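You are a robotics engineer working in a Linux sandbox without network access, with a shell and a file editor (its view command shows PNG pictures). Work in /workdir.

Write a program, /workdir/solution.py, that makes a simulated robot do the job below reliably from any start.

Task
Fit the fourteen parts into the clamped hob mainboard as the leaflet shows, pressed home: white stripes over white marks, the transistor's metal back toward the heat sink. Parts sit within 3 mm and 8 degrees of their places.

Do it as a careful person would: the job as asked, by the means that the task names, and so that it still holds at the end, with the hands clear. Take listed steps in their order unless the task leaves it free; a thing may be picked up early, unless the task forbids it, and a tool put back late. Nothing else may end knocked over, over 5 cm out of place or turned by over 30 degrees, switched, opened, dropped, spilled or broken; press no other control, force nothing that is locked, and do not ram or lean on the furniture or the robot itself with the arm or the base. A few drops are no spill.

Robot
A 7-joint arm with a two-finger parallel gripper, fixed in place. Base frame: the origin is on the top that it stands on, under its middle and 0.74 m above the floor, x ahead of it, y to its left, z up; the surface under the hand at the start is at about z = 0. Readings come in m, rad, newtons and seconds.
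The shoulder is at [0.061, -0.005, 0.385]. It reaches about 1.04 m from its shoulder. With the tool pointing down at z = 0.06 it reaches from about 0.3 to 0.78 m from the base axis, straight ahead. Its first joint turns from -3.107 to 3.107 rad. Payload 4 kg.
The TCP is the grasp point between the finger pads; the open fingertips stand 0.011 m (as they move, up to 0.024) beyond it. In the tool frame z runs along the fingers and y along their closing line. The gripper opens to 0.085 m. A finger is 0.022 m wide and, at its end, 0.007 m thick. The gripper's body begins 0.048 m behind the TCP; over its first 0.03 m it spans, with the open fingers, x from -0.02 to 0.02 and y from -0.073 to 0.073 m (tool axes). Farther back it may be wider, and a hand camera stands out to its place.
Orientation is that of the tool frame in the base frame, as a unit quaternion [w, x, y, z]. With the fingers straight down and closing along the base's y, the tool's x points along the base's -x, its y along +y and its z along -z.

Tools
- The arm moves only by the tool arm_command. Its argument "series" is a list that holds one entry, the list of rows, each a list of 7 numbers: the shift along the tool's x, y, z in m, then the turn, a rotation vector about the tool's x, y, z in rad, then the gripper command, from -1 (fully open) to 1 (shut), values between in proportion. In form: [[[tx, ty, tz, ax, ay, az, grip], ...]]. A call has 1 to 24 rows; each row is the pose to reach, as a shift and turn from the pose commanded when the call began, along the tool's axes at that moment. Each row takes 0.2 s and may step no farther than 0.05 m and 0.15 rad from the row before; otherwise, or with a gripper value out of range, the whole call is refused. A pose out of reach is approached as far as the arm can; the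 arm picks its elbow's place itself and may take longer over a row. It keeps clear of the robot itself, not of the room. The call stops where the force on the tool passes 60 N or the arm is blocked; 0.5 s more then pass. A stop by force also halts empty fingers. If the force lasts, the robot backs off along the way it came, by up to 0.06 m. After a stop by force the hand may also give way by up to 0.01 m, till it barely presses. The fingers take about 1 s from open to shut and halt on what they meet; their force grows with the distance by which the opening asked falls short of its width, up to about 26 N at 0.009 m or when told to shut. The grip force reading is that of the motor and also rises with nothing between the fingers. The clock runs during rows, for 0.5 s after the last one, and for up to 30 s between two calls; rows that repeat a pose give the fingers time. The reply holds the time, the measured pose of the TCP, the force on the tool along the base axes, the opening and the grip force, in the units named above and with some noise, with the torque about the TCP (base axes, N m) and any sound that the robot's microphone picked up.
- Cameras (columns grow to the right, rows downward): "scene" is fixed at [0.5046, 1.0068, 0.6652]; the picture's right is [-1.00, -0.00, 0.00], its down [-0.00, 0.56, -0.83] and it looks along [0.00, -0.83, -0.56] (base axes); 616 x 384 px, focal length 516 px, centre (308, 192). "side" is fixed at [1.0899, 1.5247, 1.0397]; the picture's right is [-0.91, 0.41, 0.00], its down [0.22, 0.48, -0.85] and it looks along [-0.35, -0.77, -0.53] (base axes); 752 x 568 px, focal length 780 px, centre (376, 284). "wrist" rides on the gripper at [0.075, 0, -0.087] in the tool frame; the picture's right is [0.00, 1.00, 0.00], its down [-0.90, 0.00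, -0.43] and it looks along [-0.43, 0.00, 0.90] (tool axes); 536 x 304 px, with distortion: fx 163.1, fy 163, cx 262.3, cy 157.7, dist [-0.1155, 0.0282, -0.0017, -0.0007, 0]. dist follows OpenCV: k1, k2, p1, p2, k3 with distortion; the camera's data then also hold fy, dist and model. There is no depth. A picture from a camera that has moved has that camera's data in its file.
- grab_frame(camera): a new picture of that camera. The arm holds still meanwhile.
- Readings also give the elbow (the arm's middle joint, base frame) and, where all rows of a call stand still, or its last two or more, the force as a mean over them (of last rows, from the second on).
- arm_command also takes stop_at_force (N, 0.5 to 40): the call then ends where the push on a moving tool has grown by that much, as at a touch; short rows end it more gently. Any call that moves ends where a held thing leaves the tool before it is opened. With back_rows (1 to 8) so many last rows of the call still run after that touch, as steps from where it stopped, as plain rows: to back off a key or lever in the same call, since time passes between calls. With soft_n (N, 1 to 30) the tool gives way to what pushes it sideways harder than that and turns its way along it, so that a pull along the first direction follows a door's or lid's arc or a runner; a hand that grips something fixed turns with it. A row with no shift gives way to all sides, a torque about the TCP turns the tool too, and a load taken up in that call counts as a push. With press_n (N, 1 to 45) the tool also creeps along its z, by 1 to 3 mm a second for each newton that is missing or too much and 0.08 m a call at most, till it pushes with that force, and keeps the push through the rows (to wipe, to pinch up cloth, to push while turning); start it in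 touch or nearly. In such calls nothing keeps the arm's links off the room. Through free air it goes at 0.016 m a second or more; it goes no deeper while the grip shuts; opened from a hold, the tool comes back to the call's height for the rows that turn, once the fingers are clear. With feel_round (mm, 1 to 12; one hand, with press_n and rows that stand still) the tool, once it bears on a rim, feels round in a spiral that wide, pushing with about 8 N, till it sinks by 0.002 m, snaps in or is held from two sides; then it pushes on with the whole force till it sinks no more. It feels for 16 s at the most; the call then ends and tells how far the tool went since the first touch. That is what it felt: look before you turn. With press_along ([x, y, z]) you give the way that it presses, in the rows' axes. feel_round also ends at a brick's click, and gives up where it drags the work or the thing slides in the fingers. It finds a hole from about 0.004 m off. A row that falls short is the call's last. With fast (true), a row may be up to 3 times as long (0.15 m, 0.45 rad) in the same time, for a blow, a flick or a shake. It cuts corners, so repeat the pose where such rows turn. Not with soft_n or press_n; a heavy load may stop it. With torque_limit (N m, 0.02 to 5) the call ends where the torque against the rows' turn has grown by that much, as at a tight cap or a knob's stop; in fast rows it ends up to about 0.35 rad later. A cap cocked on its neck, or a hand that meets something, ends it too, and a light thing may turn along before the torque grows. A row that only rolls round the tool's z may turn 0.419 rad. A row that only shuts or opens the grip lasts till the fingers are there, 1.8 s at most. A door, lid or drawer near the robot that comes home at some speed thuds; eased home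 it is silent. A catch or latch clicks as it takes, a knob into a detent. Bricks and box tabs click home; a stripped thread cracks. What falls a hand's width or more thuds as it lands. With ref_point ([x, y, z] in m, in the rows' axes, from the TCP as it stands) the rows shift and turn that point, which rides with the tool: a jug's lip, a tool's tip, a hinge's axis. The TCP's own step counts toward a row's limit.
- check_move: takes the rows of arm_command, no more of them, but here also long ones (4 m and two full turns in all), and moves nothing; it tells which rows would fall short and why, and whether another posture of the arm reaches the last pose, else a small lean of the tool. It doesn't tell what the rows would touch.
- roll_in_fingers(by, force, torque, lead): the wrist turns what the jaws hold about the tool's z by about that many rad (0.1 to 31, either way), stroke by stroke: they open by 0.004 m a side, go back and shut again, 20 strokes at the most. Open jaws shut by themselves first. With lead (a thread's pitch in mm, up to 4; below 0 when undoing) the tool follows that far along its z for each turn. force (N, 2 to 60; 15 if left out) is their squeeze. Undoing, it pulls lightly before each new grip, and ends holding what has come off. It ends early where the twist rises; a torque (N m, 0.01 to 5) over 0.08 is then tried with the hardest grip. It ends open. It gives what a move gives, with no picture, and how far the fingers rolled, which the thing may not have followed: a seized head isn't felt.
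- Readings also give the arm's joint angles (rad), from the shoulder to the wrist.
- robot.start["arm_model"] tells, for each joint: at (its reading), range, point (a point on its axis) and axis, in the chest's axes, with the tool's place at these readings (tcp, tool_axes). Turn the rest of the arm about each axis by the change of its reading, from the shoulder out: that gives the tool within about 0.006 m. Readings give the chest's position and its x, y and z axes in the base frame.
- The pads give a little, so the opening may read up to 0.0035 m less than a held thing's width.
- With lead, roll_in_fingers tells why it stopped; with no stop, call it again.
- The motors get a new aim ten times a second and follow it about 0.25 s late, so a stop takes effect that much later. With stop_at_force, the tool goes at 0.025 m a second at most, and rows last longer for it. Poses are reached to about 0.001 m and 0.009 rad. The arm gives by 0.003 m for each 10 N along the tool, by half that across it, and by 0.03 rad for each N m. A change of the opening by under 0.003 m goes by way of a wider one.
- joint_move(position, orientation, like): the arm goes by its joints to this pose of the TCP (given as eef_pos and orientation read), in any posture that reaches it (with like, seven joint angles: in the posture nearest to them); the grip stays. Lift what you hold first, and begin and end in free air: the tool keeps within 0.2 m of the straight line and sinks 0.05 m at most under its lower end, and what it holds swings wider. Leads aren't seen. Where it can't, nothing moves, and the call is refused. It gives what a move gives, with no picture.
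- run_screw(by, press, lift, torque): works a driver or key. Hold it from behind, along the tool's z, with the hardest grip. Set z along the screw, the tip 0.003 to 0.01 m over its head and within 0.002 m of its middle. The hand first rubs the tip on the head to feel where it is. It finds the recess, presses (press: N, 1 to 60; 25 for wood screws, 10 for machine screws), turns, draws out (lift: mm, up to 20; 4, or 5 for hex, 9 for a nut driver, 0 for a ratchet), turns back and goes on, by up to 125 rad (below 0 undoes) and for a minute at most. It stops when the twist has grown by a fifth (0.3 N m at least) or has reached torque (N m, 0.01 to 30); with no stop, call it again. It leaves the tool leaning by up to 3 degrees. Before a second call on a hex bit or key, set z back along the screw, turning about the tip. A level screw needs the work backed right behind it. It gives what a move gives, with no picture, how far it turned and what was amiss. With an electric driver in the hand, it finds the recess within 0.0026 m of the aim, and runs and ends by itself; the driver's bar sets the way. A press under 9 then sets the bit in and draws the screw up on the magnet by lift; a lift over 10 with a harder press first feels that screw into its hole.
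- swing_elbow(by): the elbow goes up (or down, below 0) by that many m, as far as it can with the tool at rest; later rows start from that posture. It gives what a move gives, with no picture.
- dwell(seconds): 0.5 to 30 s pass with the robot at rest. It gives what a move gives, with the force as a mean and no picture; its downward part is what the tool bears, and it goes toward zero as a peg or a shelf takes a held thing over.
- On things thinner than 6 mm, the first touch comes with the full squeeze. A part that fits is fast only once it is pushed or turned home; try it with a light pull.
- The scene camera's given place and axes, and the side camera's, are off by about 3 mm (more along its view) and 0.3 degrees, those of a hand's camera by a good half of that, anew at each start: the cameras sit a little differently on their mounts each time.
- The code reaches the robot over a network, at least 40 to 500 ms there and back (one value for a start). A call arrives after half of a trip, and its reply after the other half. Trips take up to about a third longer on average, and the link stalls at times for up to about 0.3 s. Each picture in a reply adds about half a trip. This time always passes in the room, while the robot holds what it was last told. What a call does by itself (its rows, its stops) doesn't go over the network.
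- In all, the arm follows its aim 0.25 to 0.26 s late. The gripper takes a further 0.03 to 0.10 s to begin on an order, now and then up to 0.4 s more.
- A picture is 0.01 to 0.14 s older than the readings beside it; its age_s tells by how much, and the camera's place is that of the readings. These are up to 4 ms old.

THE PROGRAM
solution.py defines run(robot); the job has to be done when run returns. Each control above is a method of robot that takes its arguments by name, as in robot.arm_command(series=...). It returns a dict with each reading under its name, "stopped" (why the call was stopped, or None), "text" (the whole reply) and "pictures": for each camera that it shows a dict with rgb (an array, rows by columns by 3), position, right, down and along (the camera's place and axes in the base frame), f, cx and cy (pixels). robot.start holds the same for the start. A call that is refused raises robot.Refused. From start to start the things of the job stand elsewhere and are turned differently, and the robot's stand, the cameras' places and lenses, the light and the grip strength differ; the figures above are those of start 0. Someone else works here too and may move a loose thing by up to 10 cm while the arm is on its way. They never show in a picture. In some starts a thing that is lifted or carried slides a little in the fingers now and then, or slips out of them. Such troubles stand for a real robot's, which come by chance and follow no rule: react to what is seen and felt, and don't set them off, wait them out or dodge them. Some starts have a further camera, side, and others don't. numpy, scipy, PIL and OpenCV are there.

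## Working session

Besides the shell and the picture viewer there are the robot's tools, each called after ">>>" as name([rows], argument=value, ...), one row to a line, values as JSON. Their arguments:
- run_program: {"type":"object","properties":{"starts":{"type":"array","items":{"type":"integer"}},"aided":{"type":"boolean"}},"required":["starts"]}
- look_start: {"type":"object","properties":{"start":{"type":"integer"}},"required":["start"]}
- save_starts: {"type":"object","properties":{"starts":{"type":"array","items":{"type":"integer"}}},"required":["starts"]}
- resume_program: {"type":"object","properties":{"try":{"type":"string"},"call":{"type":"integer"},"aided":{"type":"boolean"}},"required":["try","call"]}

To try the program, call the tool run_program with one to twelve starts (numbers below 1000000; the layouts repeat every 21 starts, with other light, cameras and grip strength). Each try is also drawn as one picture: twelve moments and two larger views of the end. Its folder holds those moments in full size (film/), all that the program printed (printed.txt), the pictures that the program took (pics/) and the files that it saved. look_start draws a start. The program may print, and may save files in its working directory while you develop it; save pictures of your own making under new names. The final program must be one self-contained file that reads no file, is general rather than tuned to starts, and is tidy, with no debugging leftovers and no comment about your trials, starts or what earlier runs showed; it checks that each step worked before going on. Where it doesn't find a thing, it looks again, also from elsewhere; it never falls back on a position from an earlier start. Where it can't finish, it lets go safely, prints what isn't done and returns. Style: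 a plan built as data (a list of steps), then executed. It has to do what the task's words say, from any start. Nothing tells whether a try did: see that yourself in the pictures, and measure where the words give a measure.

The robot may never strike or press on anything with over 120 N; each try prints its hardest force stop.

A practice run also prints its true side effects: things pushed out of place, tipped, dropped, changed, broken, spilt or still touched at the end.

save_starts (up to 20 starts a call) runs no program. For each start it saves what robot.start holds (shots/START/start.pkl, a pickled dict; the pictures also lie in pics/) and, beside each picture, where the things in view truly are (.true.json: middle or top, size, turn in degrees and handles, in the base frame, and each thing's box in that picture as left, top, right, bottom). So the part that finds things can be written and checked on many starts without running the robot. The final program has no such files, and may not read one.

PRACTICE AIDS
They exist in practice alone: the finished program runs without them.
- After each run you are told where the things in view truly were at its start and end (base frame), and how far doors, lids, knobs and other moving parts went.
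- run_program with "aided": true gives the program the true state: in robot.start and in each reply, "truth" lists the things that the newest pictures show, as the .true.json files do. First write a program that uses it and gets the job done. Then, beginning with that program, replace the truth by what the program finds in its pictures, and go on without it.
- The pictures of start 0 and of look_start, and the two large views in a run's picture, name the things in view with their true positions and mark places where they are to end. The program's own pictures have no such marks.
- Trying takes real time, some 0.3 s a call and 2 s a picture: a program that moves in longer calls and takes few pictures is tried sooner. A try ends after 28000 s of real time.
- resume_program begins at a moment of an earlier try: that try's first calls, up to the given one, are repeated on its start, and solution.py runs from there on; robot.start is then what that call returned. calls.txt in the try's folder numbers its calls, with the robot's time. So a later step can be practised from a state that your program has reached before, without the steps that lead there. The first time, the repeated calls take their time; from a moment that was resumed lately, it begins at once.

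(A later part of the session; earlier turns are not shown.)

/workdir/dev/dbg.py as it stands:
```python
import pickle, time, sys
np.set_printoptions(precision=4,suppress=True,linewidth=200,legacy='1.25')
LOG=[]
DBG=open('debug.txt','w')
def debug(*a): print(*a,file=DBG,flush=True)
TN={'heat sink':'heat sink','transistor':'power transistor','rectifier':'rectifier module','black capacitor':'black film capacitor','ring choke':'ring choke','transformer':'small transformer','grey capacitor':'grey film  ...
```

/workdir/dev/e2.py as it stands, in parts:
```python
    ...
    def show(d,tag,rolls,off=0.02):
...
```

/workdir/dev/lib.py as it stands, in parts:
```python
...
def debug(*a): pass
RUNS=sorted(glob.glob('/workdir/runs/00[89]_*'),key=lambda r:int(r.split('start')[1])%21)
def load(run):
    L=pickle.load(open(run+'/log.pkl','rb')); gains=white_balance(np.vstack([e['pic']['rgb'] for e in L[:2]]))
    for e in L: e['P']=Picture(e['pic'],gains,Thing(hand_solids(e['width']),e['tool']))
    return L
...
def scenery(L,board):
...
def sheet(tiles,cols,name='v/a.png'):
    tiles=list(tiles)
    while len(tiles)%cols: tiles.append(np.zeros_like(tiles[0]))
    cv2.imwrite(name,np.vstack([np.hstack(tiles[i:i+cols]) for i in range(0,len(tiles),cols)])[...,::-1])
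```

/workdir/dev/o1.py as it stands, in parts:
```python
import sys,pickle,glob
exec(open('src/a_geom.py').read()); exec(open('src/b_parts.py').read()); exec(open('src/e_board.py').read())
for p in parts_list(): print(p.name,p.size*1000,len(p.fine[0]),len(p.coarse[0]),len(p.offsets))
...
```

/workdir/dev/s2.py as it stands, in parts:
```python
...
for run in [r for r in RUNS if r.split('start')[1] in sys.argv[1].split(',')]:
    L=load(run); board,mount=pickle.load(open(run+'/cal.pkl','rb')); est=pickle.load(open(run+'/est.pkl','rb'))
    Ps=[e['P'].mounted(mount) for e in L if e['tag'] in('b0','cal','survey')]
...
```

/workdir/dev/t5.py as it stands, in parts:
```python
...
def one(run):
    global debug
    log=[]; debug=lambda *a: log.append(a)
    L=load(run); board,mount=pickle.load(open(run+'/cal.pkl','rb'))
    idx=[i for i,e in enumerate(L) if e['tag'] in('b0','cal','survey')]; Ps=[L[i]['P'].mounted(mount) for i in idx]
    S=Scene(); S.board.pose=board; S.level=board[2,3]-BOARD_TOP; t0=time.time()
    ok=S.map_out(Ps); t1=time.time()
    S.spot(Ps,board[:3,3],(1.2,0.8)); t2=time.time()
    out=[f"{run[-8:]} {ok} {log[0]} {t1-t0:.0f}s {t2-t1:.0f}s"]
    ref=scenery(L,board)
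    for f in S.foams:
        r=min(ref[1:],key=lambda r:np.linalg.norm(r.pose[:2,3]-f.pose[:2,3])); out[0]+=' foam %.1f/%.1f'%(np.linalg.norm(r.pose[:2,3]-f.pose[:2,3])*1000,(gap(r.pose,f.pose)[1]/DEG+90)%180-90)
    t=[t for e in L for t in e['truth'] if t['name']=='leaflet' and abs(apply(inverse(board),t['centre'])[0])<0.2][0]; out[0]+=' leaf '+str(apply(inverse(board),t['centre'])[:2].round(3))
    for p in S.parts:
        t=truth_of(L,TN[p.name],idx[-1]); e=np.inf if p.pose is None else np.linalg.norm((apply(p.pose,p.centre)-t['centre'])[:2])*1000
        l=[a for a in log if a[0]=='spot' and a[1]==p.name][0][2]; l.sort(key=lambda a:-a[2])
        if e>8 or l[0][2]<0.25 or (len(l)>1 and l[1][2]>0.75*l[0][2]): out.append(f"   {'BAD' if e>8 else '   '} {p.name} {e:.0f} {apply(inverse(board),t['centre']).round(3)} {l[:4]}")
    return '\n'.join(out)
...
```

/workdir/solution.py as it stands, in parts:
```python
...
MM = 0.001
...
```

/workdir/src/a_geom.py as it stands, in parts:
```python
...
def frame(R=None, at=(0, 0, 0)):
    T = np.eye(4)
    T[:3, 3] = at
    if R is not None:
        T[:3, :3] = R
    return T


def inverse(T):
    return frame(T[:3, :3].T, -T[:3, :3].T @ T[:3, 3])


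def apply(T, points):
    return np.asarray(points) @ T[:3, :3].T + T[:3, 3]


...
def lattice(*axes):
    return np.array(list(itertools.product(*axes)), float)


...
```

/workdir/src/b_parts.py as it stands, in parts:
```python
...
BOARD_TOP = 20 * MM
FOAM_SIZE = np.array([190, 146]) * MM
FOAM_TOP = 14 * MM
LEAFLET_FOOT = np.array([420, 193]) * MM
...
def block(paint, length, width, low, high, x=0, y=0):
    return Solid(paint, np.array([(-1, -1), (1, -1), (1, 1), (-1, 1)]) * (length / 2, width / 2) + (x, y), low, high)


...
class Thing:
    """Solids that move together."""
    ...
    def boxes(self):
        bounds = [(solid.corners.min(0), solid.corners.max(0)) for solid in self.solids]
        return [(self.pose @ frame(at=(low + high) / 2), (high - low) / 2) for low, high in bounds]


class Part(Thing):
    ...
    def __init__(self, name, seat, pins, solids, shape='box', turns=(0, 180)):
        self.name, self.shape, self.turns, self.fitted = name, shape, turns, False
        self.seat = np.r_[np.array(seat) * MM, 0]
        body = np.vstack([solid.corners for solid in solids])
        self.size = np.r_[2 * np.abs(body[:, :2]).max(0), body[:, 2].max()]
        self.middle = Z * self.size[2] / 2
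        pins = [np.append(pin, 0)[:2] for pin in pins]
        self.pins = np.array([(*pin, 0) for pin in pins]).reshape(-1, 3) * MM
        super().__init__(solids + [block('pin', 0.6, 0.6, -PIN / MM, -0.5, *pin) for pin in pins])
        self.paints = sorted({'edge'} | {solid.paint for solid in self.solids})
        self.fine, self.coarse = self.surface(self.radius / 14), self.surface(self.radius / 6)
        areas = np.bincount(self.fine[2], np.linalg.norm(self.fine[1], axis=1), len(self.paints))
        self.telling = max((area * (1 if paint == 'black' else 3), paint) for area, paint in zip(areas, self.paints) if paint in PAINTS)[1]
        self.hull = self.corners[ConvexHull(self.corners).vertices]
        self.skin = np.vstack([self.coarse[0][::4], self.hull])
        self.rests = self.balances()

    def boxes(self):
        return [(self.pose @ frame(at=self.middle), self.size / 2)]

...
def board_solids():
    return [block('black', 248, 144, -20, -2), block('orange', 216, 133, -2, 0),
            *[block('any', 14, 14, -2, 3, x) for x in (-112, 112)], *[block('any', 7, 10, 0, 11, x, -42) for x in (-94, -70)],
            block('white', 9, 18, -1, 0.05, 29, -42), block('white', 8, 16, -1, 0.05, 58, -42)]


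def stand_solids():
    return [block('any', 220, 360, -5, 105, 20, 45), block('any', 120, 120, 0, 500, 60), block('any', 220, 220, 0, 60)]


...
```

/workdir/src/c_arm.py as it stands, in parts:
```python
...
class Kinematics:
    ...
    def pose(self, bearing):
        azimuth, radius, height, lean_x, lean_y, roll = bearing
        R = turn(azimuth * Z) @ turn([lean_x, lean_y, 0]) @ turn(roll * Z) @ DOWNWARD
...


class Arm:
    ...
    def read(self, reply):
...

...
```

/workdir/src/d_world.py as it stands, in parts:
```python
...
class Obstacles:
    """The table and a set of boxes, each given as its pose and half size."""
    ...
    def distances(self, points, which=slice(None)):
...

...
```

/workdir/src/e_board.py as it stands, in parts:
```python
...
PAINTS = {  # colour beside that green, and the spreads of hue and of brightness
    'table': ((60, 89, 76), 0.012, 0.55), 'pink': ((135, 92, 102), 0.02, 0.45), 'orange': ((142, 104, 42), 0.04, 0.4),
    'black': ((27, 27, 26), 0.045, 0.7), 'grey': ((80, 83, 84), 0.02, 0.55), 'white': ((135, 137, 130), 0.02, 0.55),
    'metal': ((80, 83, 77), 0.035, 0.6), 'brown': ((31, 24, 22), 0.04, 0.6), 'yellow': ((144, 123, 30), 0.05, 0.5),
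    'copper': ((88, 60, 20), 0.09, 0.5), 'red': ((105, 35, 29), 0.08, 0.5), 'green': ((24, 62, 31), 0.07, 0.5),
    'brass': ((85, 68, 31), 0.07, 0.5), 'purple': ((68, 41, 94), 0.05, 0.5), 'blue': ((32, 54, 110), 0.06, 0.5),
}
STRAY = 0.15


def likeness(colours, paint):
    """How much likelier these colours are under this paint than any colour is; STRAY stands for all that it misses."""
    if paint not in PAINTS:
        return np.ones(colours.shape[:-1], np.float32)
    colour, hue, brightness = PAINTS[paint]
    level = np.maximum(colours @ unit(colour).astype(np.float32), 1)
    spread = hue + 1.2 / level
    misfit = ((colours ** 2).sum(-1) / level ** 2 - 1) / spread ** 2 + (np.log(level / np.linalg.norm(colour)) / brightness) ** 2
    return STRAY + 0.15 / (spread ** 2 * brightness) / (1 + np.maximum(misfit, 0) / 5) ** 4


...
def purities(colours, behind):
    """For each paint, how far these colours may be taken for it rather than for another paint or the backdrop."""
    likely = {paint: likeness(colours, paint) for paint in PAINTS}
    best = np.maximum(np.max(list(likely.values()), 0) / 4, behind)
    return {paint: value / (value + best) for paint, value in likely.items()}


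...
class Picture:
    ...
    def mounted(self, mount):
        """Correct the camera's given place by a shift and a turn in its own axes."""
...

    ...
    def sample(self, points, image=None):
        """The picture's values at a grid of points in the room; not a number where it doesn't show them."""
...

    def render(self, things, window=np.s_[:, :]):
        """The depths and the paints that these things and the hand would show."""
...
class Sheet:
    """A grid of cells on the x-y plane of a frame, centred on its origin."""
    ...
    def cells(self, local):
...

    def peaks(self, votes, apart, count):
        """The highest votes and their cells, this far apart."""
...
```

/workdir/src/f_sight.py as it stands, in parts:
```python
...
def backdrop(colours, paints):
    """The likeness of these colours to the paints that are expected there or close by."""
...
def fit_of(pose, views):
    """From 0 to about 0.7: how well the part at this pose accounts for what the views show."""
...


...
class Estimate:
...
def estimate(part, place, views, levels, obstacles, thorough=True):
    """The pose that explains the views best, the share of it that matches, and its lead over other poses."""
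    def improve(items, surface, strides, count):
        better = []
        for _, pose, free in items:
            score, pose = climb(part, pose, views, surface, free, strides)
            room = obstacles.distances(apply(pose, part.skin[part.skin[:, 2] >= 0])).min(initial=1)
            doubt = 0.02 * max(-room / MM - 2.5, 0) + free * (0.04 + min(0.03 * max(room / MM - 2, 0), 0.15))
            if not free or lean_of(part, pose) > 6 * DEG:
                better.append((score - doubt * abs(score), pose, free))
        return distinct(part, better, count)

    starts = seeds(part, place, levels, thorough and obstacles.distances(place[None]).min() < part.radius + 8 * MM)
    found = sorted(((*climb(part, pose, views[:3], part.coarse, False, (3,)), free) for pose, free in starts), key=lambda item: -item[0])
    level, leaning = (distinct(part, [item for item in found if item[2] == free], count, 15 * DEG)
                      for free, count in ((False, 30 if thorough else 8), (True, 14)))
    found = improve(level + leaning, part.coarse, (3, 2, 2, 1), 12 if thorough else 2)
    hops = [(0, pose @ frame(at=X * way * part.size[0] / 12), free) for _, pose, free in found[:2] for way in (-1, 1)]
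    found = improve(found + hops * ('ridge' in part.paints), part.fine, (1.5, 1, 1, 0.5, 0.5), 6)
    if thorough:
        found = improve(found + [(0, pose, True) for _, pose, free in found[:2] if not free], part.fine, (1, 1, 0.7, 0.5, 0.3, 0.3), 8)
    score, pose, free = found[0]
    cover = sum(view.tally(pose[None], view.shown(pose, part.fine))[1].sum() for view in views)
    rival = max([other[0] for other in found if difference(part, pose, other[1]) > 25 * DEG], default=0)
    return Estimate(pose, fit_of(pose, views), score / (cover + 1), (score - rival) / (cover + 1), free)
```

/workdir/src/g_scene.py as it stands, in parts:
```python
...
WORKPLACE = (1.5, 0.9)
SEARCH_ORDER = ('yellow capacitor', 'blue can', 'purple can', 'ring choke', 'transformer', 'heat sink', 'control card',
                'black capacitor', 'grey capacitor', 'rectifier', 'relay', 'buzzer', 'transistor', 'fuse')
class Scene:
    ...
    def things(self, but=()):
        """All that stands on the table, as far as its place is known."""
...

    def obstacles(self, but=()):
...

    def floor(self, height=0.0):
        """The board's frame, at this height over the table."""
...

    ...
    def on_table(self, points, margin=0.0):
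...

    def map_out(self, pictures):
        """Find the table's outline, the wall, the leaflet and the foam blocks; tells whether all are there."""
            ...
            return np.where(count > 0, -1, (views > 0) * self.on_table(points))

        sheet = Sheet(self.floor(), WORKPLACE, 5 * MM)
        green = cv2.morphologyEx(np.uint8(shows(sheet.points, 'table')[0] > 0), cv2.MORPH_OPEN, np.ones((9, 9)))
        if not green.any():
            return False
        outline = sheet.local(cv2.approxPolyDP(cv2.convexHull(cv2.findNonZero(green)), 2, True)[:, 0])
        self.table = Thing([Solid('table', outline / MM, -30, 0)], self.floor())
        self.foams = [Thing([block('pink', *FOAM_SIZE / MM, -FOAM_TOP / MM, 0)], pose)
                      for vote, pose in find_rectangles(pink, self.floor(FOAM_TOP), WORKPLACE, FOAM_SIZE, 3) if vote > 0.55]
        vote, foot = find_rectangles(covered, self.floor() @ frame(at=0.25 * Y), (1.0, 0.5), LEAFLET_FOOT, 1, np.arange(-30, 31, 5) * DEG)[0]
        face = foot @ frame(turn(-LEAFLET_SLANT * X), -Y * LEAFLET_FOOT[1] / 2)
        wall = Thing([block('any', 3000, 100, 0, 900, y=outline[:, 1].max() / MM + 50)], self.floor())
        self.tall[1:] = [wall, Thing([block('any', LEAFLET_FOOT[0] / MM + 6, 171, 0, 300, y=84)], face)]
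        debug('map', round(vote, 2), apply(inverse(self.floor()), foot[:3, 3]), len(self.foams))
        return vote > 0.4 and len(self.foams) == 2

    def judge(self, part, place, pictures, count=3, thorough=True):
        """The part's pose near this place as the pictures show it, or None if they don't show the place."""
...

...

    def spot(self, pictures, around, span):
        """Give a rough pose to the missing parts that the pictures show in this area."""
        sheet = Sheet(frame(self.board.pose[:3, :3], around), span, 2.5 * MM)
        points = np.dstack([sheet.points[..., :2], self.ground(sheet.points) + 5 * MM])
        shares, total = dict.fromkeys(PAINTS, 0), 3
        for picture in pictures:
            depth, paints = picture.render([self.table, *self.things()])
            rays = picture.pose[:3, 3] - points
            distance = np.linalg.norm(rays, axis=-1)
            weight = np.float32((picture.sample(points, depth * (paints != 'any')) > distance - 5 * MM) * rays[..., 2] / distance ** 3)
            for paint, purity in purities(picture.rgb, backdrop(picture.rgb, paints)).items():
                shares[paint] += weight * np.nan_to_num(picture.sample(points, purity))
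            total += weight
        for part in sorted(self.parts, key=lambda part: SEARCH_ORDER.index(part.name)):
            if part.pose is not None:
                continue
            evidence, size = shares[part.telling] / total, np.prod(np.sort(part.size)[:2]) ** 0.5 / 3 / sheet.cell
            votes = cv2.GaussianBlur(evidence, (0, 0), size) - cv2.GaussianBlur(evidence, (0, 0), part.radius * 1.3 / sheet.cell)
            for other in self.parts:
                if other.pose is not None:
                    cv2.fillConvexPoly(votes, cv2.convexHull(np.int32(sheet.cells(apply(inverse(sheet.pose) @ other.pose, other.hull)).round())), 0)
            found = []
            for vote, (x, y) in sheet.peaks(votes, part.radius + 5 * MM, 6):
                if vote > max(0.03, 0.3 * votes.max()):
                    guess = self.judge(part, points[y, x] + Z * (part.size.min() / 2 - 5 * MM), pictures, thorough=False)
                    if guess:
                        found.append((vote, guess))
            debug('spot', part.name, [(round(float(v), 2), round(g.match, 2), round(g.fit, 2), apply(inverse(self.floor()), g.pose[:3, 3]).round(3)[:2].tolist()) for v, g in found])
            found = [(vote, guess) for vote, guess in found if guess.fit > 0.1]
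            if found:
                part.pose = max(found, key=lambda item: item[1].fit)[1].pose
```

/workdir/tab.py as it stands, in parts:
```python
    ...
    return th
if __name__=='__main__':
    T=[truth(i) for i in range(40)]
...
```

View /workdir/v/a.png

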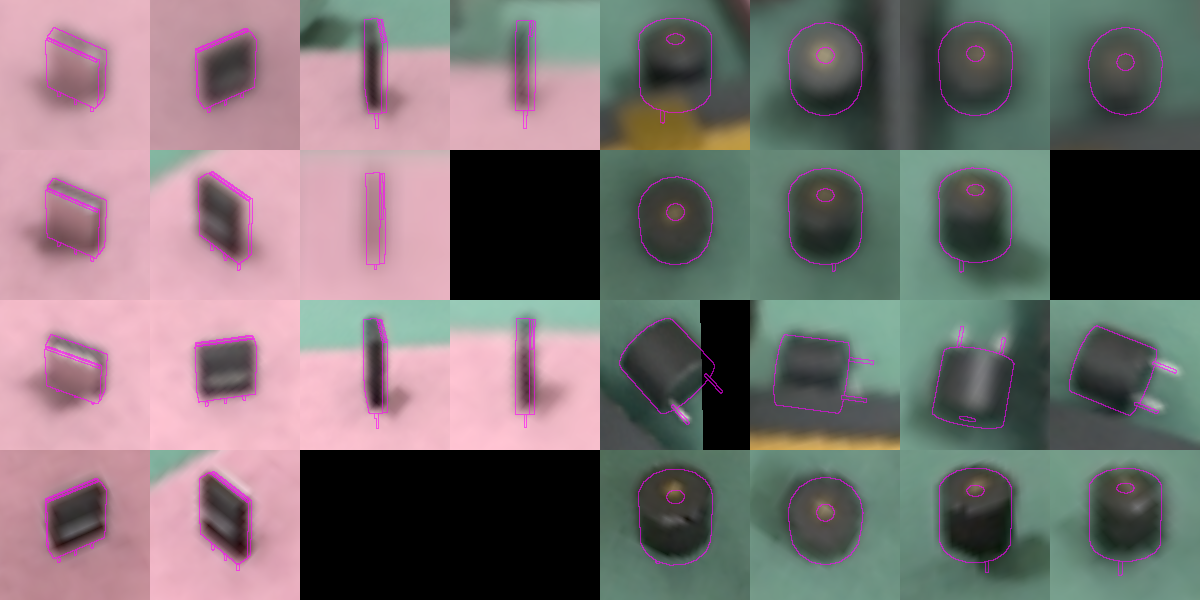

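```bash
cd /workdir && python3 - <<'E'
p='src/e_board.py'; s=open(p).read()
s=s.replace("best = np.maximum(np.max(list(likely.values()), 0) / 4, behind)\n    return {paint: value / (value + best) for paint, value in likely.items()}",
"best = np.maximum(np.max(list(likely.values()), 0) / 4, behind)\n    return {paint: np.maximum(value - behind, 0) / (value + best) for paint, value in likely.items()}")
open(p,'w').write(s)
p='src/g_scene.py'; s=open(p).read()
a=s.index("            evidence, size = shares"); 
s=s[:a]+'''            evidence, size = shares[part.telling] / total, np.prod(np.sort(part.size)[:2]) ** 0.5 / 3 / sheet.cell
            prior = near * (1 + 1.5 * in_foam * (part.name in COME_IN_FOAM))
            votes = prior * (cv2.GaussianBlur(evidence, (0, 0), size) - cv2.GaussianBlur(evidence, (0, 0), part.radius * 1.3 / sheet.cell))
            for other in self.parts:
                if other.pose is not None:
                    cv2.fillConvexPoly(votes, cv2.convexHull(np.int32(sheet.cells(apply(inverse(sheet.pose) @ other.pose, other.hull)).round())), 0)
            found = []
            for vote, (x, y) in sheet.peaks(votes, part.radius + 5 * MM, 5):
                if vote > max(0.03, 0.3 * votes.max()):
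                    guess = self.judge(part, points[y, x] + Z * (part.size.min() / 2 - 5 * MM), pictures, thorough=False)
                    if guess:
                        found.append((prior[y, x] * guess.fit, guess, vote))
            debug('spot', part.name, [(round(float(v), 2), round(g.match, 2), round(float(r), 2), round(g.fit, 2), apply(inverse(self.floor()), g.pose[:3, 3]).round(3)[:2].tolist()) for r, g, v in found])
            found = [item for item in found if item[1].fit > 0.1]
            if found:
                part.pose = max(found, key=lambda item: item[0])[1].pose
'''
s=s.replace('''        shares, total = dict''','''        near = 1 / (1 + (np.maximum(np.linalg.norm(points - self.board.pose[:3, 3], axis=-1) - 0.4, 0) / 0.1) ** 2)
        in_foam = np.abs(points[..., 2] - 5 * MM - self.level - FOAM_TOP) < MM
        shares, total = dict''')
s=s.replace("SEARCH_ORDER = (","COME_IN_FOAM = ('transistor', 'rectifier', 'control card')\nSEARCH_ORDER = (")
open(p,'w').write(s)
p='dev/t5.py'; s=open(p).read()
s=s.replace("if e>8 or l[0][2]<0.25 or (len(l)>1 and l[1][2]>0.75*l[0][2])","if e>8 or l[0][3]<0.2 or (len(l)>1 and l[1][2]>0.75*l[0][2] and np.hypot(*np.subtract(l[0][4],l[1][4]))>0.02)").replace("{l[:4]}","{l[:3]}")
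open(p,'w').write(s)
E
time python3 dev/t5.py all | cut -c1-220
```

```text
< truncated: earlier output is in /tmp/bash_jobs.1000/dfa498eba5f7/stdout >
0.5 leaf [-0.003  0.265]
       grey capacitor 1 [-0.163 -0.145 -0.011] [(0.51, 0.72, 0.62, 0.62, [-0.175, -0.149]), (0.35, 0.09, 0.49, 0.49, [-0.106, -0.054]), (0.29, 0.02, 0.36, 0.36, [-0.117, 0.028])]
8_start1 True ('map', 0.82, array([-0.001 ,  0.2585,  0.    ]), 2) 9s 63s foam 1.5/0.1 foam 1.5/0.1 leaf [-0.001  0.255]
   BAD transistor 641 [-0.317 -0.006  0.001] [(0.4, 0.35, 0.67, 0.27, [0.315, -0.043]), (0.36, 0.39, 0.65, 0.26, [0.312, -0.183]), (0.44, 0.19, 0.42, 0.17, [-0.318, -0.005])]
       rectifier 1 [ 0.235 -0.108 -0.   ] [(0.98, 0.39, 0.93, 0.37, [0.235, -0.109]), (0.31, 0.64, 0.75, 0.3, [0.314, -0.136]), (0.34, 0.51, 0.61, 0.24, [0.316, -0.052])]
   BAD ring choke 8 [-0.143 -0.074 -0.005] [(0.38, 0.47, 0.3, 0.3, [-0.121, -0.069]), (0.17, 0.21, 0.17, 0.31, [0.485, 0.077]), (0.14, 0.22, 0.16, 0.32, [0.491, 0.095])]
8_start2 True ('map', 0.78, array([0.034 , 0.2695, 0.    ]), 2) 8s 56s foam 0.7/0.1 foam 0.9/0.9 leaf [0.034 0.266]
   BAD transistor 654 [-0.317 -0.004  0.002] [(0.34, 0.4, 0.51, 0.21, [0.339, 0.029]), (0.35, 0.22, 0.45, 0.18, [0.285, -0.116]), (0.35, 0.18, 0.44, 0.18, [0.285, 0.034])]
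8_start3 True ('map', 0.83, array([-0.055 ,  0.2535,  0.    ]), 2) 10s 62s foam 3.3/0.1 foam 0.2/0.1 leaf [-0.055  0.25 ]
       rectifier 2 [ 0.237 -0.1    0.   ] [(0.77, 0.42, 0.88, 0.35, [0.236, -0.101]), (0.33, 0.49, 0.84, 0.34, [0.299, -0.023]), (0.33, 0.53, 0.78, 0.31, [0.305, -0.045])]
_start26 True ('map', 0.83, array([-0.055 ,  0.2375,  0.    ]), 2) 7s 53s foam 1.4/0.0 foam 0.3/0.0 leaf [-0.056  0.234]
       transistor 0 [-0.318 -0.005  0.001] [(0.42, 0.35, 0.45, 0.18, [-0.317, -0.005]), (0.4, 0.2, 0.44, 0.18, [0.214, 0.067]), (0.4, 0.23, 0.44, 0.18, [0.242, 0.067])]
9_start6 True ('map', 0.8, array([0.012 , 0.2585, 0.    ]), 2) 6s 53s foam 0.6/0.9 foam 1.7/0.4 leaf [-0.     0.256]
       black capacitor 1 [ 0.267  0.176 -0.012] [(0.39, 0.37, 0.43, 0.43, [0.284, 0.175]), (0.16, 0.39, 0.43, 0.43, [0.256, 0.177]), (0.2, -0.3, 0.13, 0.13, [0.219, 0.104])]
       relay 0 [ 0.05   0.124 -0.013] [(0.56, 0.84, 0.68, 0.68, [0.045, 0.124]), (0.35, 0.58, 0.6, 0.6, [-0.198, 0.164]), (0.27, 0.69, 0.58, 0.58, [-0.246, 0.308])]
8_start7 True ('map', 0.84, array([-0.012 ,  0.2675,  0.    ]), 2) 8s 63s foam 1.4/0.1 foam 2.9/0.1 leaf [-0.011  0.265]
       grey capacitor 1 [-0.069 -0.1   -0.011] [(0.52, 0.74, 0.59, 0.59, [-0.082, -0.102]), (0.3, 0.14, 0.46, 0.46, [-0.119, -0.031]), (0.24, 0.09, 0.33, 0.33, [-0.118, -0.055])]
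_start29 True ('map', 0.86, array([-0.083 ,  0.2475,  0.    ]), 2) 8s 57s foam 2.8/0.1 foam 1.7/0.1 leaf [-0.082  0.244]
   BAD transistor 668 [-0.335  0.024  0.001] [(0.33, 0.35, 0.58, 0.23, [0.33, -0.02]), (0.35, 0.32, 0.49, 0.19, [-0.336, 0.025]), (0.33, 0.38, 0.37, 0.15, [-0.304, 0.091])]
   BAD grey capacitor 376 [-0.45   0.123 -0.011] [(0.34, 0.07, 0.48, 0.48, [-0.105, -0.055]), (0.28, 0.08, 0.47, 0.47, [-0.097, -0.057]), (0.34, 0.7, 0.42, 0.62, [-0.466, 0.132])]
       fuse 0 [ 0.365  0.134 -0.018] [(0.6, 0.81, 0.59, 0.59, [0.365, 0.133]), (0.3, 0.67, 0.55, 0.55, [0.073, 0.145]), (0.47, 0.2, 0.2, 0.2, [-0.116, 0.053])]
9_start9 True ('map', 0.8, array([0.022 , 0.2475, 0.    ]), 2) 9s 61s foam 1.9/0.0 foam 0.8/0.0 leaf [0.021 0.245]
   BAD transistor 629 [-0.295 -0.033  0.001] [(0.45, 0.29, 0.57, 0.23, [0.321, 0.052]), (0.33, 0.17, 0.47, 0.19, [0.351, -0.077]), (0.36, 0.2, 0.45, 0.18, [0.351, -0.054])]
_start10 True ('map', 0.9, array([-0.074 ,  0.2655,  0.    ]), 2) 9s 58s foam 2.0/0.9 foam 3.5/0.9 leaf [-0.074  0.26 ]
       transistor 2 [-0.344  0.016  0.002] [(0.54, 0.31, 0.68, 0.27, [-0.345, 0.018]), (0.42, 0.35, 0.57, 0.23, [0.345, -0.019]), (0.37, 0.32, 0.54, 0.22, [0.365, -0.024])]
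_start11 True ('map', 0.8, array([-0.026 ,  0.2675,  0.    ]), 2) 9s 79s foam 2.9/0.1 foam 0.8/0.1 leaf [-0.026  0.265]
   BAD transistor 665 [-0.327 -0.025  0.001] [(0.32, 0.39, 0.36, 0.14, [0.328, -0.141]), (0.48, 0.3, 0.32, 0.13, [-0.327, -0.025]), (0.32, 0.34, 0.31, 0.13, [0.267, -0.192])]
       rectifier 0 [ 
Still running in the background as job /tmp/bash_jobs.1000/dfa498eba5f7 (pid 3786).
```

```bash
cd /workdir && sleep 45; tail -n +24 /tmp/bash_jobs.1000/dfa498eba5f7/stdout | grep -v map | cut -c1-200; cat > dev/s3.py <<'E'
exec(open('/workdir/dev/lib.py').read())
A={'holder':[],'holderside':[],'foamside':[]}; tiles=[]
for run in RUNS[::2]:
    L=load(run); board,mount=pickle.load(open(run+'/cal.pkl','rb'))
    S=scenery(L,board)
    for e in L[1:13]:
        P=e['P'].mounted(mount); d,pa=P.render(S); pts=P.pose[:3,3]+d[...,None]*(P.rays@P.pose[:3,:3].T); z=pts[...,2]-board[2,3]+0.02
        for k,m in (('holder',(pa=='black')&(z>0.0178)),('holderside',(pa=='black')&(z<0.016)),('foamside',(pa=='pink')&(z<0.012)&(z>0.001))):
            m=cv2.erode(np.uint8(m&(d<0.35)),np.ones((3,3)))>0; A[k].append(P.rgb[m])
    tiles.append(np.clip(255*(L[8]['P'].rgb/200)**0.75,0,255).astype(np.uint8)[:200])
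for k,v in A.items():
    v=np.vstack(v); l=np.linalg.norm(v,axis=1); o=np.argsort(l)
    print(k,len(v),[np.median(v[c],0).round() for c in np.array_split(o,6)])
sheet(tiles[:6],2)
E
python3 dev/s3.py
```

```text
       transistor 2 [-0.344  0.016  0.002] [(0.54, 0.31, 0.68, 0.27, [-0.345, 0.018]), (0.42, 0.35, 0.57, 0.23, [0.345, -0.019]), (0.37, 0.32, 0.54, 0.22, [0.365, -0.024])]
   BAD transistor 665 [-0.327 -0.025  0.001] [(0.32, 0.39, 0.36, 0.14, [0.328, -0.141]), (0.48, 0.3, 0.32, 0.13, [-0.327, -0.025]), (0.32, 0.34, 0.31, 0.13, [0.267, -0.192])]
       rectifier 0 [ 0.239 -0.115  0.   ] [(0.92, 0.44, 0.91, 0.36, [0.239, -0.115]), (0.44, 0.57, 0.75, 0.3, [0.31, -0.186]), (0.33, 0.49, 0.63, 0.25, [0.315, -0.146])]
   BAD transistor 451 [-0.317 -0.004  0.001] [(0.42, 0.27, 0.41, 0.16, [0.126, -0.068]), (0.33, 0.29, 0.37, 0.15, [0.226, 0.005]), (0.34, 0.43, 0.31, 0.12, [-0.315, 0.061])]
   BAD transistor 680 [-0.296  0.006  0.001] [(0.33, 0.18, 0.4, 0.16, [0.375, -0.097]), (0.32, 0.13, 0.32, 0.13, [0.219, 0.005]), (0.6, 0.31, 0.26, 0.1, [0.283, -0.018])]
       grey capacitor 1 [-0.424 -0.057 -0.011] [(0.47, 0.53, 0.54, 0.58, [-0.425, -0.044]), (0.37, 0.31, 0.43, 0.43, [-0.118, -0.028]), (0.3, 0.31, 0.42, 0.42, [-0.118, -0.041])]
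   BAD transistor 657 [-0.317 -0.006  0.001] [(0.33, 0.27, 0.42, 0.17, [0.333, 0.015]), (0.37, 0.24, 0.4, 0.16, [-0.304, 0.071]), (0.61, 0.18, 0.32, 0.13, [-0.33, 0.002])]
   BAD heat sink 415 [-0.296 -0.195 -0.002] [(0.39, 0.33, 0.44, 0.44, [-0.293, 0.211]), (0.3, 0.46, 0.38, 0.38, [-0.295, -0.195]), (0.28, -0.49, 0.11, 0.11, [0.327, 0.054])]
       transistor 1 [-0.35  -0.001  0.001] [(0.47, 0.21, 0.46, 0.18, [-0.351, -0.001]), (0.36, 0.2, 0.45, 0.18, [0.234, 0.069]), (0.41, 0.49, 0.28, 0.11, [0.18, 0.063])]
   BAD grey capacitor 427 [-0.288  0.218 -0.011] [(0.38, 0.86, 0.62, 0.62, [-0.313, -0.208]), (0.33, 0.35, 0.42, 0.42, [-0.271, 0.226]), (0.35, 0.04, 0.38, 0.38, [-0.117, -0.034])]
       transistor 3 [-0.318 -0.006  0.001] [(0.63, 0.45, 0.39, 0.15, [-0.318, -0.003]), (0.78, 0.27, 0.38, 0.15, [0.287, 0.041]), (0.34, 0.29, 0.37, 0.15, [0.363, 0.061])]
       relay 1 [ 0.152  0.015 -0.013] [(0.51, 0.84, 0.63, 0.63, [0.149, 0.012]), (0.22, 0.55, 0.6, 0.6, [-0.063, 0.167]), (0.29, -0.08, 0.22, 0.22, [-0.012, -0.122])]
   BAD transistor 152 [-0.308  0.014  0.001] [(0.25, 0.26, 0.86, 0.34, [-0.156, -0.006]), (0.37, 0.25, 0.37, 0.15, [-0.309, 0.015]), (0.25, 0.21, 0.16, 0.06, [-0.165, 0.098])]
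   BAD rectifier 88 [ 0.256 -0.053  0.   ] [(0.33, 0.49, 0.89, 0.35, [0.321, -0.005]), (0.31, 0.55, 0.8, 0.32, [0.307, 0.017]), (1.01, 0.41, 0.78, 0.31, [0.256, -0.052])]
   BAD buzzer 625 [ 0.334  0.13  -0.011] [(0.12, 0.33, 0.11, 0.11, [-0.26, -0.07]), (0.18, -0.13, 0.06, 0.06, [0.256, 0.001]), (0.11, 0.35, 0.04, 0.04, [-0.122, 0.097])]
   BAD heat sink 9 [-0.217  0.074 -0.002] [(0.38, 0.52, 0.49, 0.49, [-0.224, 0.081]), (0.2, 0.56, 0.33, 0.33, [-0.205, 0.213]), (0.27, -0.07, 0.19, 0.19, [0.074, 0.098])]
   BAD transistor 577 [-0.31  -0.069  0.001] [(0.34, 0.24, 0.47, 0.19, [0.266, 0.029]), (0.29, 0.37, 0.46, 0.18, [0.336, -0.041]), (0.43, 0.19, 0.3, 0.12, [-0.31, -0.068])]
       rectifier 1 [ 0.24  -0.042  0.   ] [(1.19, 0.51, 1.08, 0.43, [0.24, -0.041]), (0.47, 0.49, 1.01, 0.4, [0.336, -0.01]), (0.59, 0.12, 0.33, 0.13, [0.273, 0.015])]
       relay 1 [ 0.316  0.097 -0.013] [(0.51, 0.83, 0.64, 0.64, [0.318, 0.102]), (0.42, 0.78, 0.61, 0.61, [-0.201, 0.174]), (0.34, 0.69, 0.48, 0.48, [-0.2, 0.194])]
       buzzer 3 [ 0.276  0.109 -0.011] [(0.23, 0.26, 0.29, 0.29, [0.282, 0.109]), (0.11, 0.23, 0.23, 0.23, [0.114, 0.033]), (0.14, -0.06, 0.03, 0.03, [0.278, 0.0])]
holder 110632 [array([34., 35., 33.], dtype=float32), array([41., 42., 42.], dtype=float32), array([48., 49., 49.], dtype=float32), array([55., 56., 57.], dtype=float32), array([67., 68., 70.], dtype=float32), array([81., 82., 84.], dtype=float32)]
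holderside 859 [array([20., 24., 25.], dtype=float32), array([28., 32., 32.], dtype=float32), array([33., 37., 38.], dtype=float32), array([38., 42., 44.], dtype=float32), array([46., 50., 52.], dtype=float32), array([68., 72., 76.], dtype=float32)]
foamside 17360 [array([27., 21., 21.], dtype=float32), array([35., 28., 29.], dtype=float32), array([43., 33., 35.], dtype=float32), array([52., 39., 41.], dtype=float32), array([64., 48., 51.], dtype=float32), array([93., 68., 72.], dtype=float32)]
```

View /workdir/v/a.png

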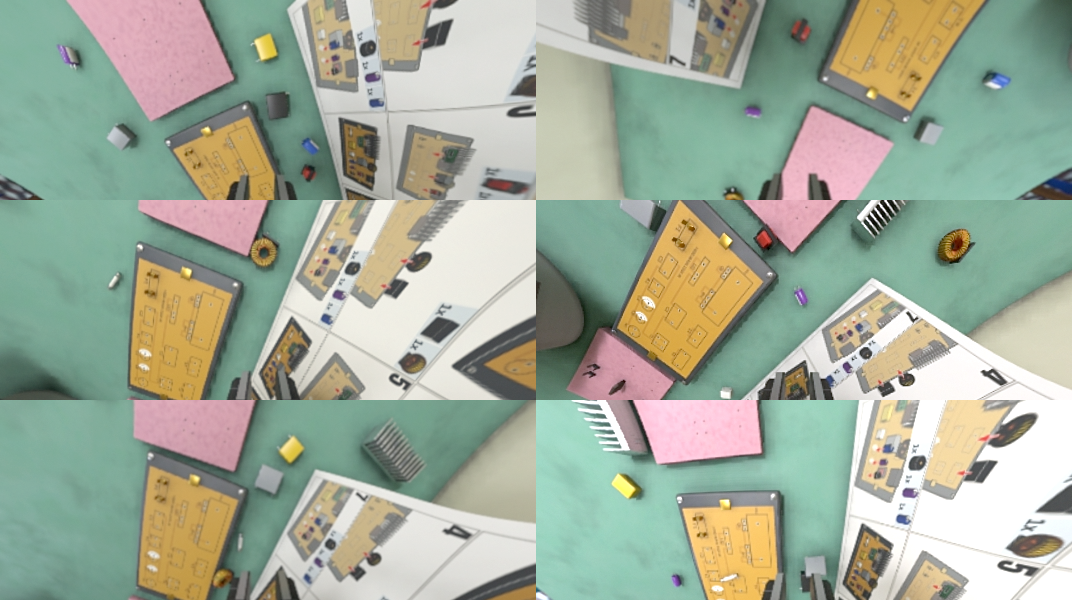

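```bash
cd /workdir && python3 - <<'E'
p='src/e_board.py'; s=open(p).read()
s=s.replace('''    'table': ((60, 89, 76), 0.012, 0.55), 'pink': ((135, 92, 102), 0.02, 0.45), 'orange': ((142, 104, 42), 0.04, 0.4),
''','')
s=s.replace('''STRAY = 0.15
''','''BACKDROPS = {
    'table': ((60, 89, 76), 0.012, 0.55), 'pink': ((135, 92, 102), 0.02, 0.45), 'orange': ((142, 104, 42), 0.04, 0.4),
    'slate': ((52, 54, 55), 0.025, 0.6), 'shade': ((44, 34, 36), 0.035, 0.6),
}
STRAY = 0.15
''')
s=s.replace('''    if paint not in PAINTS:
        return np.ones(colours.shape[:-1], np.float32)
    colour, hue, brightness = PAINTS[paint]''','''    if paint not in PAINTS | BACKDROPS:
        return np.ones(colours.shape[:-1], np.float32)
    colour, hue, brightness = (PAINTS | BACKDROPS)[paint]''')
open(p,'w').write(s)
p='src/b_parts.py'; s=open(p).read()
s=s.replace("block('black', 248, 144, -20, -2)","block('slate', 248, 144, -20, -2)")
s=s.replace('''def stand_solids():''','''def foam_solids():
    length, width = FOAM_SIZE / MM
    return [block('pink', length, width, -2, 0), block('shade', length + 1, width + 1, -FOAM_TOP / MM, -1)]


def leaflet_solids():
    """A block whose front is the leaflet's slanting face."""
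    return [block('any', LEAFLET_FOOT[0] / MM + 10, 174, 0, 302, y=84)]


def stand_solids():''')
open(p,'w').write(s)
p='src/g_scene.py'; s=open(p).read()
s=s.replace("Thing([block('pink', *FOAM_SIZE / MM, -FOAM_TOP / MM, 0)], pose)\n                      for","Thing(foam_solids(), pose) for")
s=s.replace("Thing([block('any', LEAFLET_FOOT[0] / MM + 6, 171, 0, 300, y=84)], face)","Thing(leaflet_solids(), face)")
open(p,'w').write(s)
p='src/f_sight.py'; s=open(p).read()
s=s.replace("            room = obstacles.distances(apply(pose, part.skin[part.skin[:, 2] >= 0])).min(initial=1)\n            doubt = 0.02 * max(-room / MM - 2.5, 0) + free * (0.04 + min(0.03 * max(room / MM - 2, 0), 0.15))",
"            doubt = 0.02 * max(-room(pose) - 2.5, 0) + free * (0.04 + min(0.03 * max(room(pose) - 2, 0), 0.15))")
s=s.replace('''    def improve(items''','''    def room(pose):
        return obstacles.distances(apply(pose, part.skin[part.skin[:, 2] >= 0])).min(initial=1) / MM

    def improve(items''')
s=s.replace("return Estimate(pose, fit_of(pose, views),","return Estimate(pose, fit_of(pose, views) / max(-room(pose) / 5, 1),")
open(p,'w').write(s)
p='dev/t5.py'; s=open(p).read()
s=s.replace('''out=[f"{run[-8:]} {ok} {log[0]} {t1-t0:.0f}s {t2-t1:.0f}s"]''','''out=[f"{run[-8:]} {ok} {t2-t1:.0f}s"]''').replace("    for f in S.foams:","    for f in []:").replace("    t=[t for e in L","    #t=[t for e in L").replace("e>8","e>12")
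open(p,'w').write(s)
E
(time python3 dev/t5.py all) 2>&1 | cut -c1-200 > v/t5.txt; cat v/t5.txt
```

```text
_start21 True 53s
8_start1 True 55s
       transistor 1 [-0.317 -0.006  0.001] [(0.44, 0.19, 0.42, 0.17, [-0.318, -0.005]), (0.36, 0.26, 0.39, 0.15, [0.244, -0.058]), (0.29, 0.21, 0.35, 0.14, [0.266, -0.057])]
8_start2 True 53s
       transistor 1 [-0.317 -0.004  0.002] [(0.34, 0.17, 0.32, 0.13, [-0.317, -0.003]), (0.28, 0.11, 0.27, 0.11, [0.204, 0.012]), (0.67, 0.23, 0.1, 0.04, [0.258, 0.003])]
8_start3 True 58s
_start26 True 60s
       transistor 0 [-0.318 -0.005  0.001] [(0.42, 0.35, 0.45, 0.18, [-0.317, -0.005]), (0.31, 0.18, 0.4, 0.16, [0.244, 0.067]), (0.34, 0.5, 0.29, 0.12, [0.174, 0.061])]
9_start6 True 57s
       black capacitor 1 [ 0.267  0.176 -0.012] [(0.39, 0.37, 0.43, 0.43, [0.284, 0.175]), (0.16, 0.39, 0.43, 0.43, [0.256, 0.177]), (0.2, -0.3, 0.13, 0.13, [0.219, 0.104])]
       relay 0 [ 0.05   0.124 -0.013] [(0.56, 0.84, 0.68, 0.68, [0.045, 0.124]), (0.22, 0.71, 0.56, 0.56, [-0.241, 0.293]), (0.26, 0.55, 0.45, 0.45, [-0.203, 0.191])]
       fuse 0 [ 0.291  0.086 -0.018] [(0.58, 0.71, 0.56, 0.56, [0.291, 0.086]), (0.42, 0.78, 0.43, 0.43, [-0.252, 0.281]), (0.55, 0.63, 0.4, 0.4, [-0.195, 0.162])]
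8_start7 True 58s
_start29 True 61s
       transistor 1 [-0.335  0.024  0.001] [(0.36, 0.32, 0.49, 0.19, [-0.336, 0.025]), (0.32, 0.15, 0.43, 0.17, [-0.177, 0.056]), (0.31, 0.33, 0.38, 0.15, [0.295, 0.016])]
9_start9 True 65s
       transistor 1 [-0.295 -0.033  0.001] [(0.31, 0.31, 0.52, 0.21, [-0.295, -0.033]), (0.34, 0.22, 0.48, 0.19, [0.342, 0.052]), (0.29, 0.12, 0.46, 0.18, [0.351, -0.053])]
_start10 True 58s
_start11 True 50s
       transistor 0 [-0.327 -0.025  0.001] [(0.48, 0.3, 0.32, 0.13, [-0.327, -0.025]), (0.27, 0.26, 0.26, 0.1, [0.249, -0.189]), (0.31, 0.07, 0.19, 0.08, [0.239, -0.166])]
_start13 True 50s
       transistor 1 [-0.317 -0.004  0.001] [(0.33, 0.3, 0.37, 0.15, [-0.317, -0.005]), (0.3, 0.37, 0.26, 0.1, [-0.314, 0.061]), (0.49, 0.23, 0.24, 0.1, [0.273, -0.046])]
_start35 True 32s
   BAD transistor 163 [-0.296  0.006  0.001] [(0.24, 0.1, 0.52, 0.21, [-0.135, 0.042]), (0.26, 0.45, 0.48, 0.19, [-0.143, 0.002]), (0.6, 0.31, 0.26, 0.1, [0.283, -0.018])]
_start15 True 38s
       transistor 8 [-0.317 -0.006  0.001] [(0.61, 0.18, 0.32, 0.13, [-0.33, 0.002]), (0.27, 0.18, 0.28, 0.11, [-0.303, 0.069]), (0.32, 0.21, 0.25, 0.1, [0.333, 0.014])]
       fuse 1 [ 0.235  0.097 -0.018] [(0.6, 0.8, 0.62, 0.62, [0.235, 0.097]), (0.26, 0.61, 0.51, 0.51, [-0.042, 0.161]), (0.32, -0.21, 0.08, 0.08, [0.168, 0.055])]
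_start16 True 39s
   BAD heat sink 415 [-0.296 -0.195 -0.002] [(0.4, 0.33, 0.44, 0.44, [-0.293, 0.211]), (0.3, 0.46, 0.38, 0.38, [-0.295, -0.195]), (0.27, -0.47, 0.11, 0.11, [0.326, 0.054])]
       transistor 1 [-0.35  -0.001  0.001] [(0.47, 0.21, 0.46, 0.18, [-0.351, -0.001]), (0.29, 0.15, 0.32, 0.13, [0.269, -0.074]), (0.33, 0.45, 0.27, 0.11, [0.178, 0.061])]
   BAD grey capacitor 427 [-0.288  0.218 -0.011] [(0.38, 0.86, 0.62, 0.62, [-0.313, -0.208]), (0.23, 0.94, 0.56, 0.56, [-0.312, -0.208]), (0.23, 0.04, 0.21, 0.21, [0.344, 0.072])]
_start38 True 41s
       transistor 3 [-0.318 -0.006  0.001] [(0.63, 0.45, 0.39, 0.15, [-0.318, -0.003]), (0.79, 0.27, 0.38, 0.15, [0.287, 0.041]), (0.31, -0.01, 0.19, 0.08, [0.282, -0.061])]
_start19 True 45s
       transistor 1 [-0.308  0.014  0.001] [(0.37, 0.25, 0.37, 0.15, [-0.309, 0.015]), (0.23, 0.19, 0.16, 0.06, [-0.164, 0.098]), (0.64, 0.18, 0.03, 0.01, [0.246, 0.014])]
_start20 True 42s
   BAD transistor 575 [-0.31  -0.069  0.001] [(0.29, 0.18, 0.41, 0.16, [0.264, 0.026]), (0.44, 0.19, 0.3, 0.12, [-0.31, -0.068]), (0.63, 0.14, 0.16, 0.06, [0.259, 0.003])]
       relay 1 [ 0.316  0.097 -0.013] [(0.51, 0.83, 0.64, 0.64, [0.318, 0.102]), (0.38, 0.73, 0.51, 0.51, [-0.2, 0.173]), (0.35, 0.8, 0.48, 0.48, [-0.206, 0.195])]
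       fuse 1 [ 0.39  -0.01  -0.018] [(0.6, 0.8, 0.58, 0.58, [0.39, -0.01]), (0.47, 0.71, 0.54, 0.54, [-0.199, 0.346]), (0.57, 0.82, 0.37, 0.37, [-0.209, 0.181])]

real	9m7.123s
user	16m57.950s
sys	0m15.803s
```

```bash
cd /workdir && python3 - <<'E'
p='src/g_scene.py'; s=open(p).read()
a=s.index("    def spot(self")
s=s[:a]+'''    def spot(self, pictures):
        """Give a rough pose to the missing parts that the pictures show."""
        sheet = Sheet(self.floor(), WORKPLACE, 2.5 * MM)
        ground = self.ground(sheet.points)
        points = np.dstack([sheet.points[..., :2], ground + 5 * MM])
        shares, total = dict.fromkeys(PAINTS, 0), 3
        for picture in pictures:
            depth, paints = picture.render([self.table, *self.things()])
            rays = picture.pose[:3, 3] - points
            distance = np.linalg.norm(rays, axis=-1)
            weight = np.float32((picture.sample(points, depth * (paints != 'any')) > distance - 5 * MM) * rays[..., 2] / distance ** 3)
            for paint, purity in purities(picture.rgb, backdrop(picture.rgb, paints)).items():
                shares[paint] += weight * np.nan_to_num(picture.sample(points, purity))
            total += weight
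        near = 1 / (1 + (np.maximum(np.linalg.norm(points - self.board.pose[:3, 3], axis=-1) - 0.4, 0) / 0.1) ** 2)
        room = Obstacles([box for thing in self.tall for box in thing.boxes()], 0).distances(points.reshape(-1, 3)).min(0)
        near *= np.clip(room.reshape(ground.shape) / (12 * MM), 0, 1)
        in_foam = cv2.erode(np.uint8(np.abs(ground - self.level - FOAM_TOP) < MM), np.ones((11, 11)))
        for part in sorted(self.parts, key=lambda part: SEARCH_ORDER.index(part.name)):
            if part.pose is None:
                prior = near * (1 + 1.5 * in_foam * (part.name in COME_IN_FOAM))
                for place in part.missed:
                    prior = prior * np.where(np.linalg.norm((points - place)[..., :2], axis=-1) < part.radius + 5 * MM, 0.4, 1)
                self.pick_out(part, pictures, sheet, shares[part.telling] / total, prior, ground)

    def pick_out(self, part, pictures, sheet, evidence, prior, ground):
        """Put the part on that patch of its colour which it fits best."""
        inner, outer = np.prod(np.sort(part.size)[1:]) ** 0.5 / 4 / sheet.cell, 1.3 * part.radius / sheet.cell
        votes = prior * (cv2.GaussianBlur(evidence, (0, 0), inner) - cv2.GaussianBlur(evidence, (0, 0), outer))
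        for other in self.parts:
            if other.pose is not None:
                cells = sheet.cells(apply(inverse(sheet.pose) @ other.pose, other.hull))
                cv2.fillConvexPoly(votes, cv2.convexHull(np.int32(cells.round())), 0)
        found = []
        for vote, (x, y) in sheet.peaks(votes, part.radius + 5 * MM, 5):
            if vote > max(0.02, 0.3 * votes.max()):
                guess = self.judge(part, np.r_[sheet.points[y, x, :2], ground[y, x] + part.size.min() / 2], pictures, thorough=False)
                if guess and guess.fit > 0.1:
                    found.append((prior[y, x] * guess.fit * (guess.match + 0.3), guess, vote))
        debug('spot', part.name, [(round(float(v), 2), round(g.match, 2), round(float(r), 2), round(g.fit, 2), apply(inverse(self.floor()), g.pose[:3, 3]).round(3)[:2].tolist()) for r, g, v in found])
        if found:
            part.pose = max(found, key=lambda item: item[0])[1].pose

    def find_clutter(self, pictures):
        """Box in whatever else stands on the table: columns that look strange and that no picture sees through."""
        sheet, sights = Sheet(self.floor(), WORKPLACE, 5 * MM), []
        for picture in pictures:
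            depth, paints = picture.render([self.table, *self.things()])
            strange = np.uint8(backdrop(picture.rgb, paints) < 1)
            plain = 1 - cv2.dilate(strange | np.uint8(paints == 'any'), np.ones((4, 4)))
            sights.append((picture, depth * plain, cv2.dilate(cv2.erode(strange, np.ones((2, 2))), np.ones((5, 5)))))
        ground = self.ground(sheet.points)
        standing, heights = self.on_table(sheet.points, 0.015), np.zeros(ground.shape)
        for rise in np.arange(5, 120, 10) * MM:
            points = np.dstack([sheet.points[..., :2], ground + rise])
            through = sum(picture.sample(points, depth) > np.linalg.norm(points - picture.pose[:3, 3], axis=-1) for picture, depth, _ in sights)
            odd = sum(picture.sample(points, strange) > 0.5 for picture, _, strange in sights)
            standing &= (through == 0) & (odd > (rise < 0.01))
            heights[standing] = ground[standing] - self.level + (rise + 10 * MM if rise < 0.11 else 0.3)
        for part in self.parts:
            if part.pose is not None:
                close = np.linalg.norm((sheet.points - apply(part.pose, part.middle))[..., :2], axis=-1) < part.radius + 12 * MM
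                heights[close & (heights < 0.07)] = 0
        self.clutter = []
        for row, line in enumerate(heights.reshape(len(heights) // 2, 2, -1, 2).max((1, 3))):
            for height, run in itertools.groupby(range(len(line)), line.__getitem__):
                if height:
                    run = list(run)
                    middle = sheet.place((run[0] + run[-1] + 0.5, 2 * row + 0.5)) + Z * height / 2
                    self.clutter.append((frame(sheet.pose[:3, :3], middle), np.array([len(run) * sheet.cell, sheet.cell, height / 2])))
'''
open(p,'w').write(s)
p='src/b_parts.py'; s=open(p).read()
s=s.replace("self.name, self.shape, self.turns, self.fitted = name, shape, turns, False","self.name, self.shape, self.turns, self.fitted, self.missed = name, shape, turns, False, []")
open(p,'w').write(s)
E
cat > dev/t6.py <<'E'
exec(open('/workdir/dev/lib.py').read())
from multiprocessing import Pool
def draw(S,Ps,cell=0.002,label=''):
    sh=Sheet(S.floor(),WORKPLACE,cell); acc=[];w=[]
    for P in Ps:
        d,pa=P.render([S.table,*S.tall]); ok=P.sample(sh.points,(pa=='table').astype(np.float32)); v=P.pose[:3,3]-sh.points; dist=np.linalg.norm(v,axis=-1)
        acc.append(np.nan_to_num(P.sample(sh.points))); w.append(np.where(ok>0.99,v[...,2]**2/dist**4,0))
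    im=np.take_along_axis(np.array(acc),np.argmax(w,0)[None,...,None],0)[0]*(np.max(w,0)>0)[...,None]
    im=np.ascontiguousarray(np.clip(255*(im/200)**0.75,0,255).astype(np.uint8))
    def poly(pts,c): cv2.polylines(im,[cv2.convexHull(np.int32(sh.cells(apply(inverse(sh.pose),pts)).round()))],True,c,1)
    for T,h in S.clutter: poly(apply(T,lattice(*[(-1,1)]*3)*h),(255,int(max(0,255-h[2]*2/0.1*255)),0))
    for p in S.parts:
        if p.pose is not None: poly(apply(p.pose,p.hull),(255,0,255))
    im=np.ascontiguousarray(im[::-1]); cv2.putText(im,label,(5,20),0,0.7,(255,255,0),2); return im
def one(run):
    L=load(run); board,mount=pickle.load(open(run+'/cal.pkl','rb')); est=pickle.load(open(run+'/est.pkl','rb'))
    idx=[i for i,e in enumerate(L) if e['tag'] in('b0','cal','survey')]; Ps=[L[i]['P'].mounted(mount) for i in idx]
    S=Scene(); S.board.pose=board; S.level=board[2,3]-BOARD_TOP; S.map_out(Ps)
    for p in S.parts: p.pose=est.get(p.name)
    t=time.time(); S.find_clutter(Ps)
    return draw(S,Ps,label=f"{run.split('start')[1]} n={len(S.clutter)} {time.time()-t:.0f}s")
if __name__=='__main__':
  with Pool(2) as pool: sheet(pool.map(one,[r for r in RUNS if r.split('start')[1] in sys.argv[1].split(',')]),2)
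E
python3 dev/t6.py 1,2,7,9,11,20
```

```text
(no output)
```

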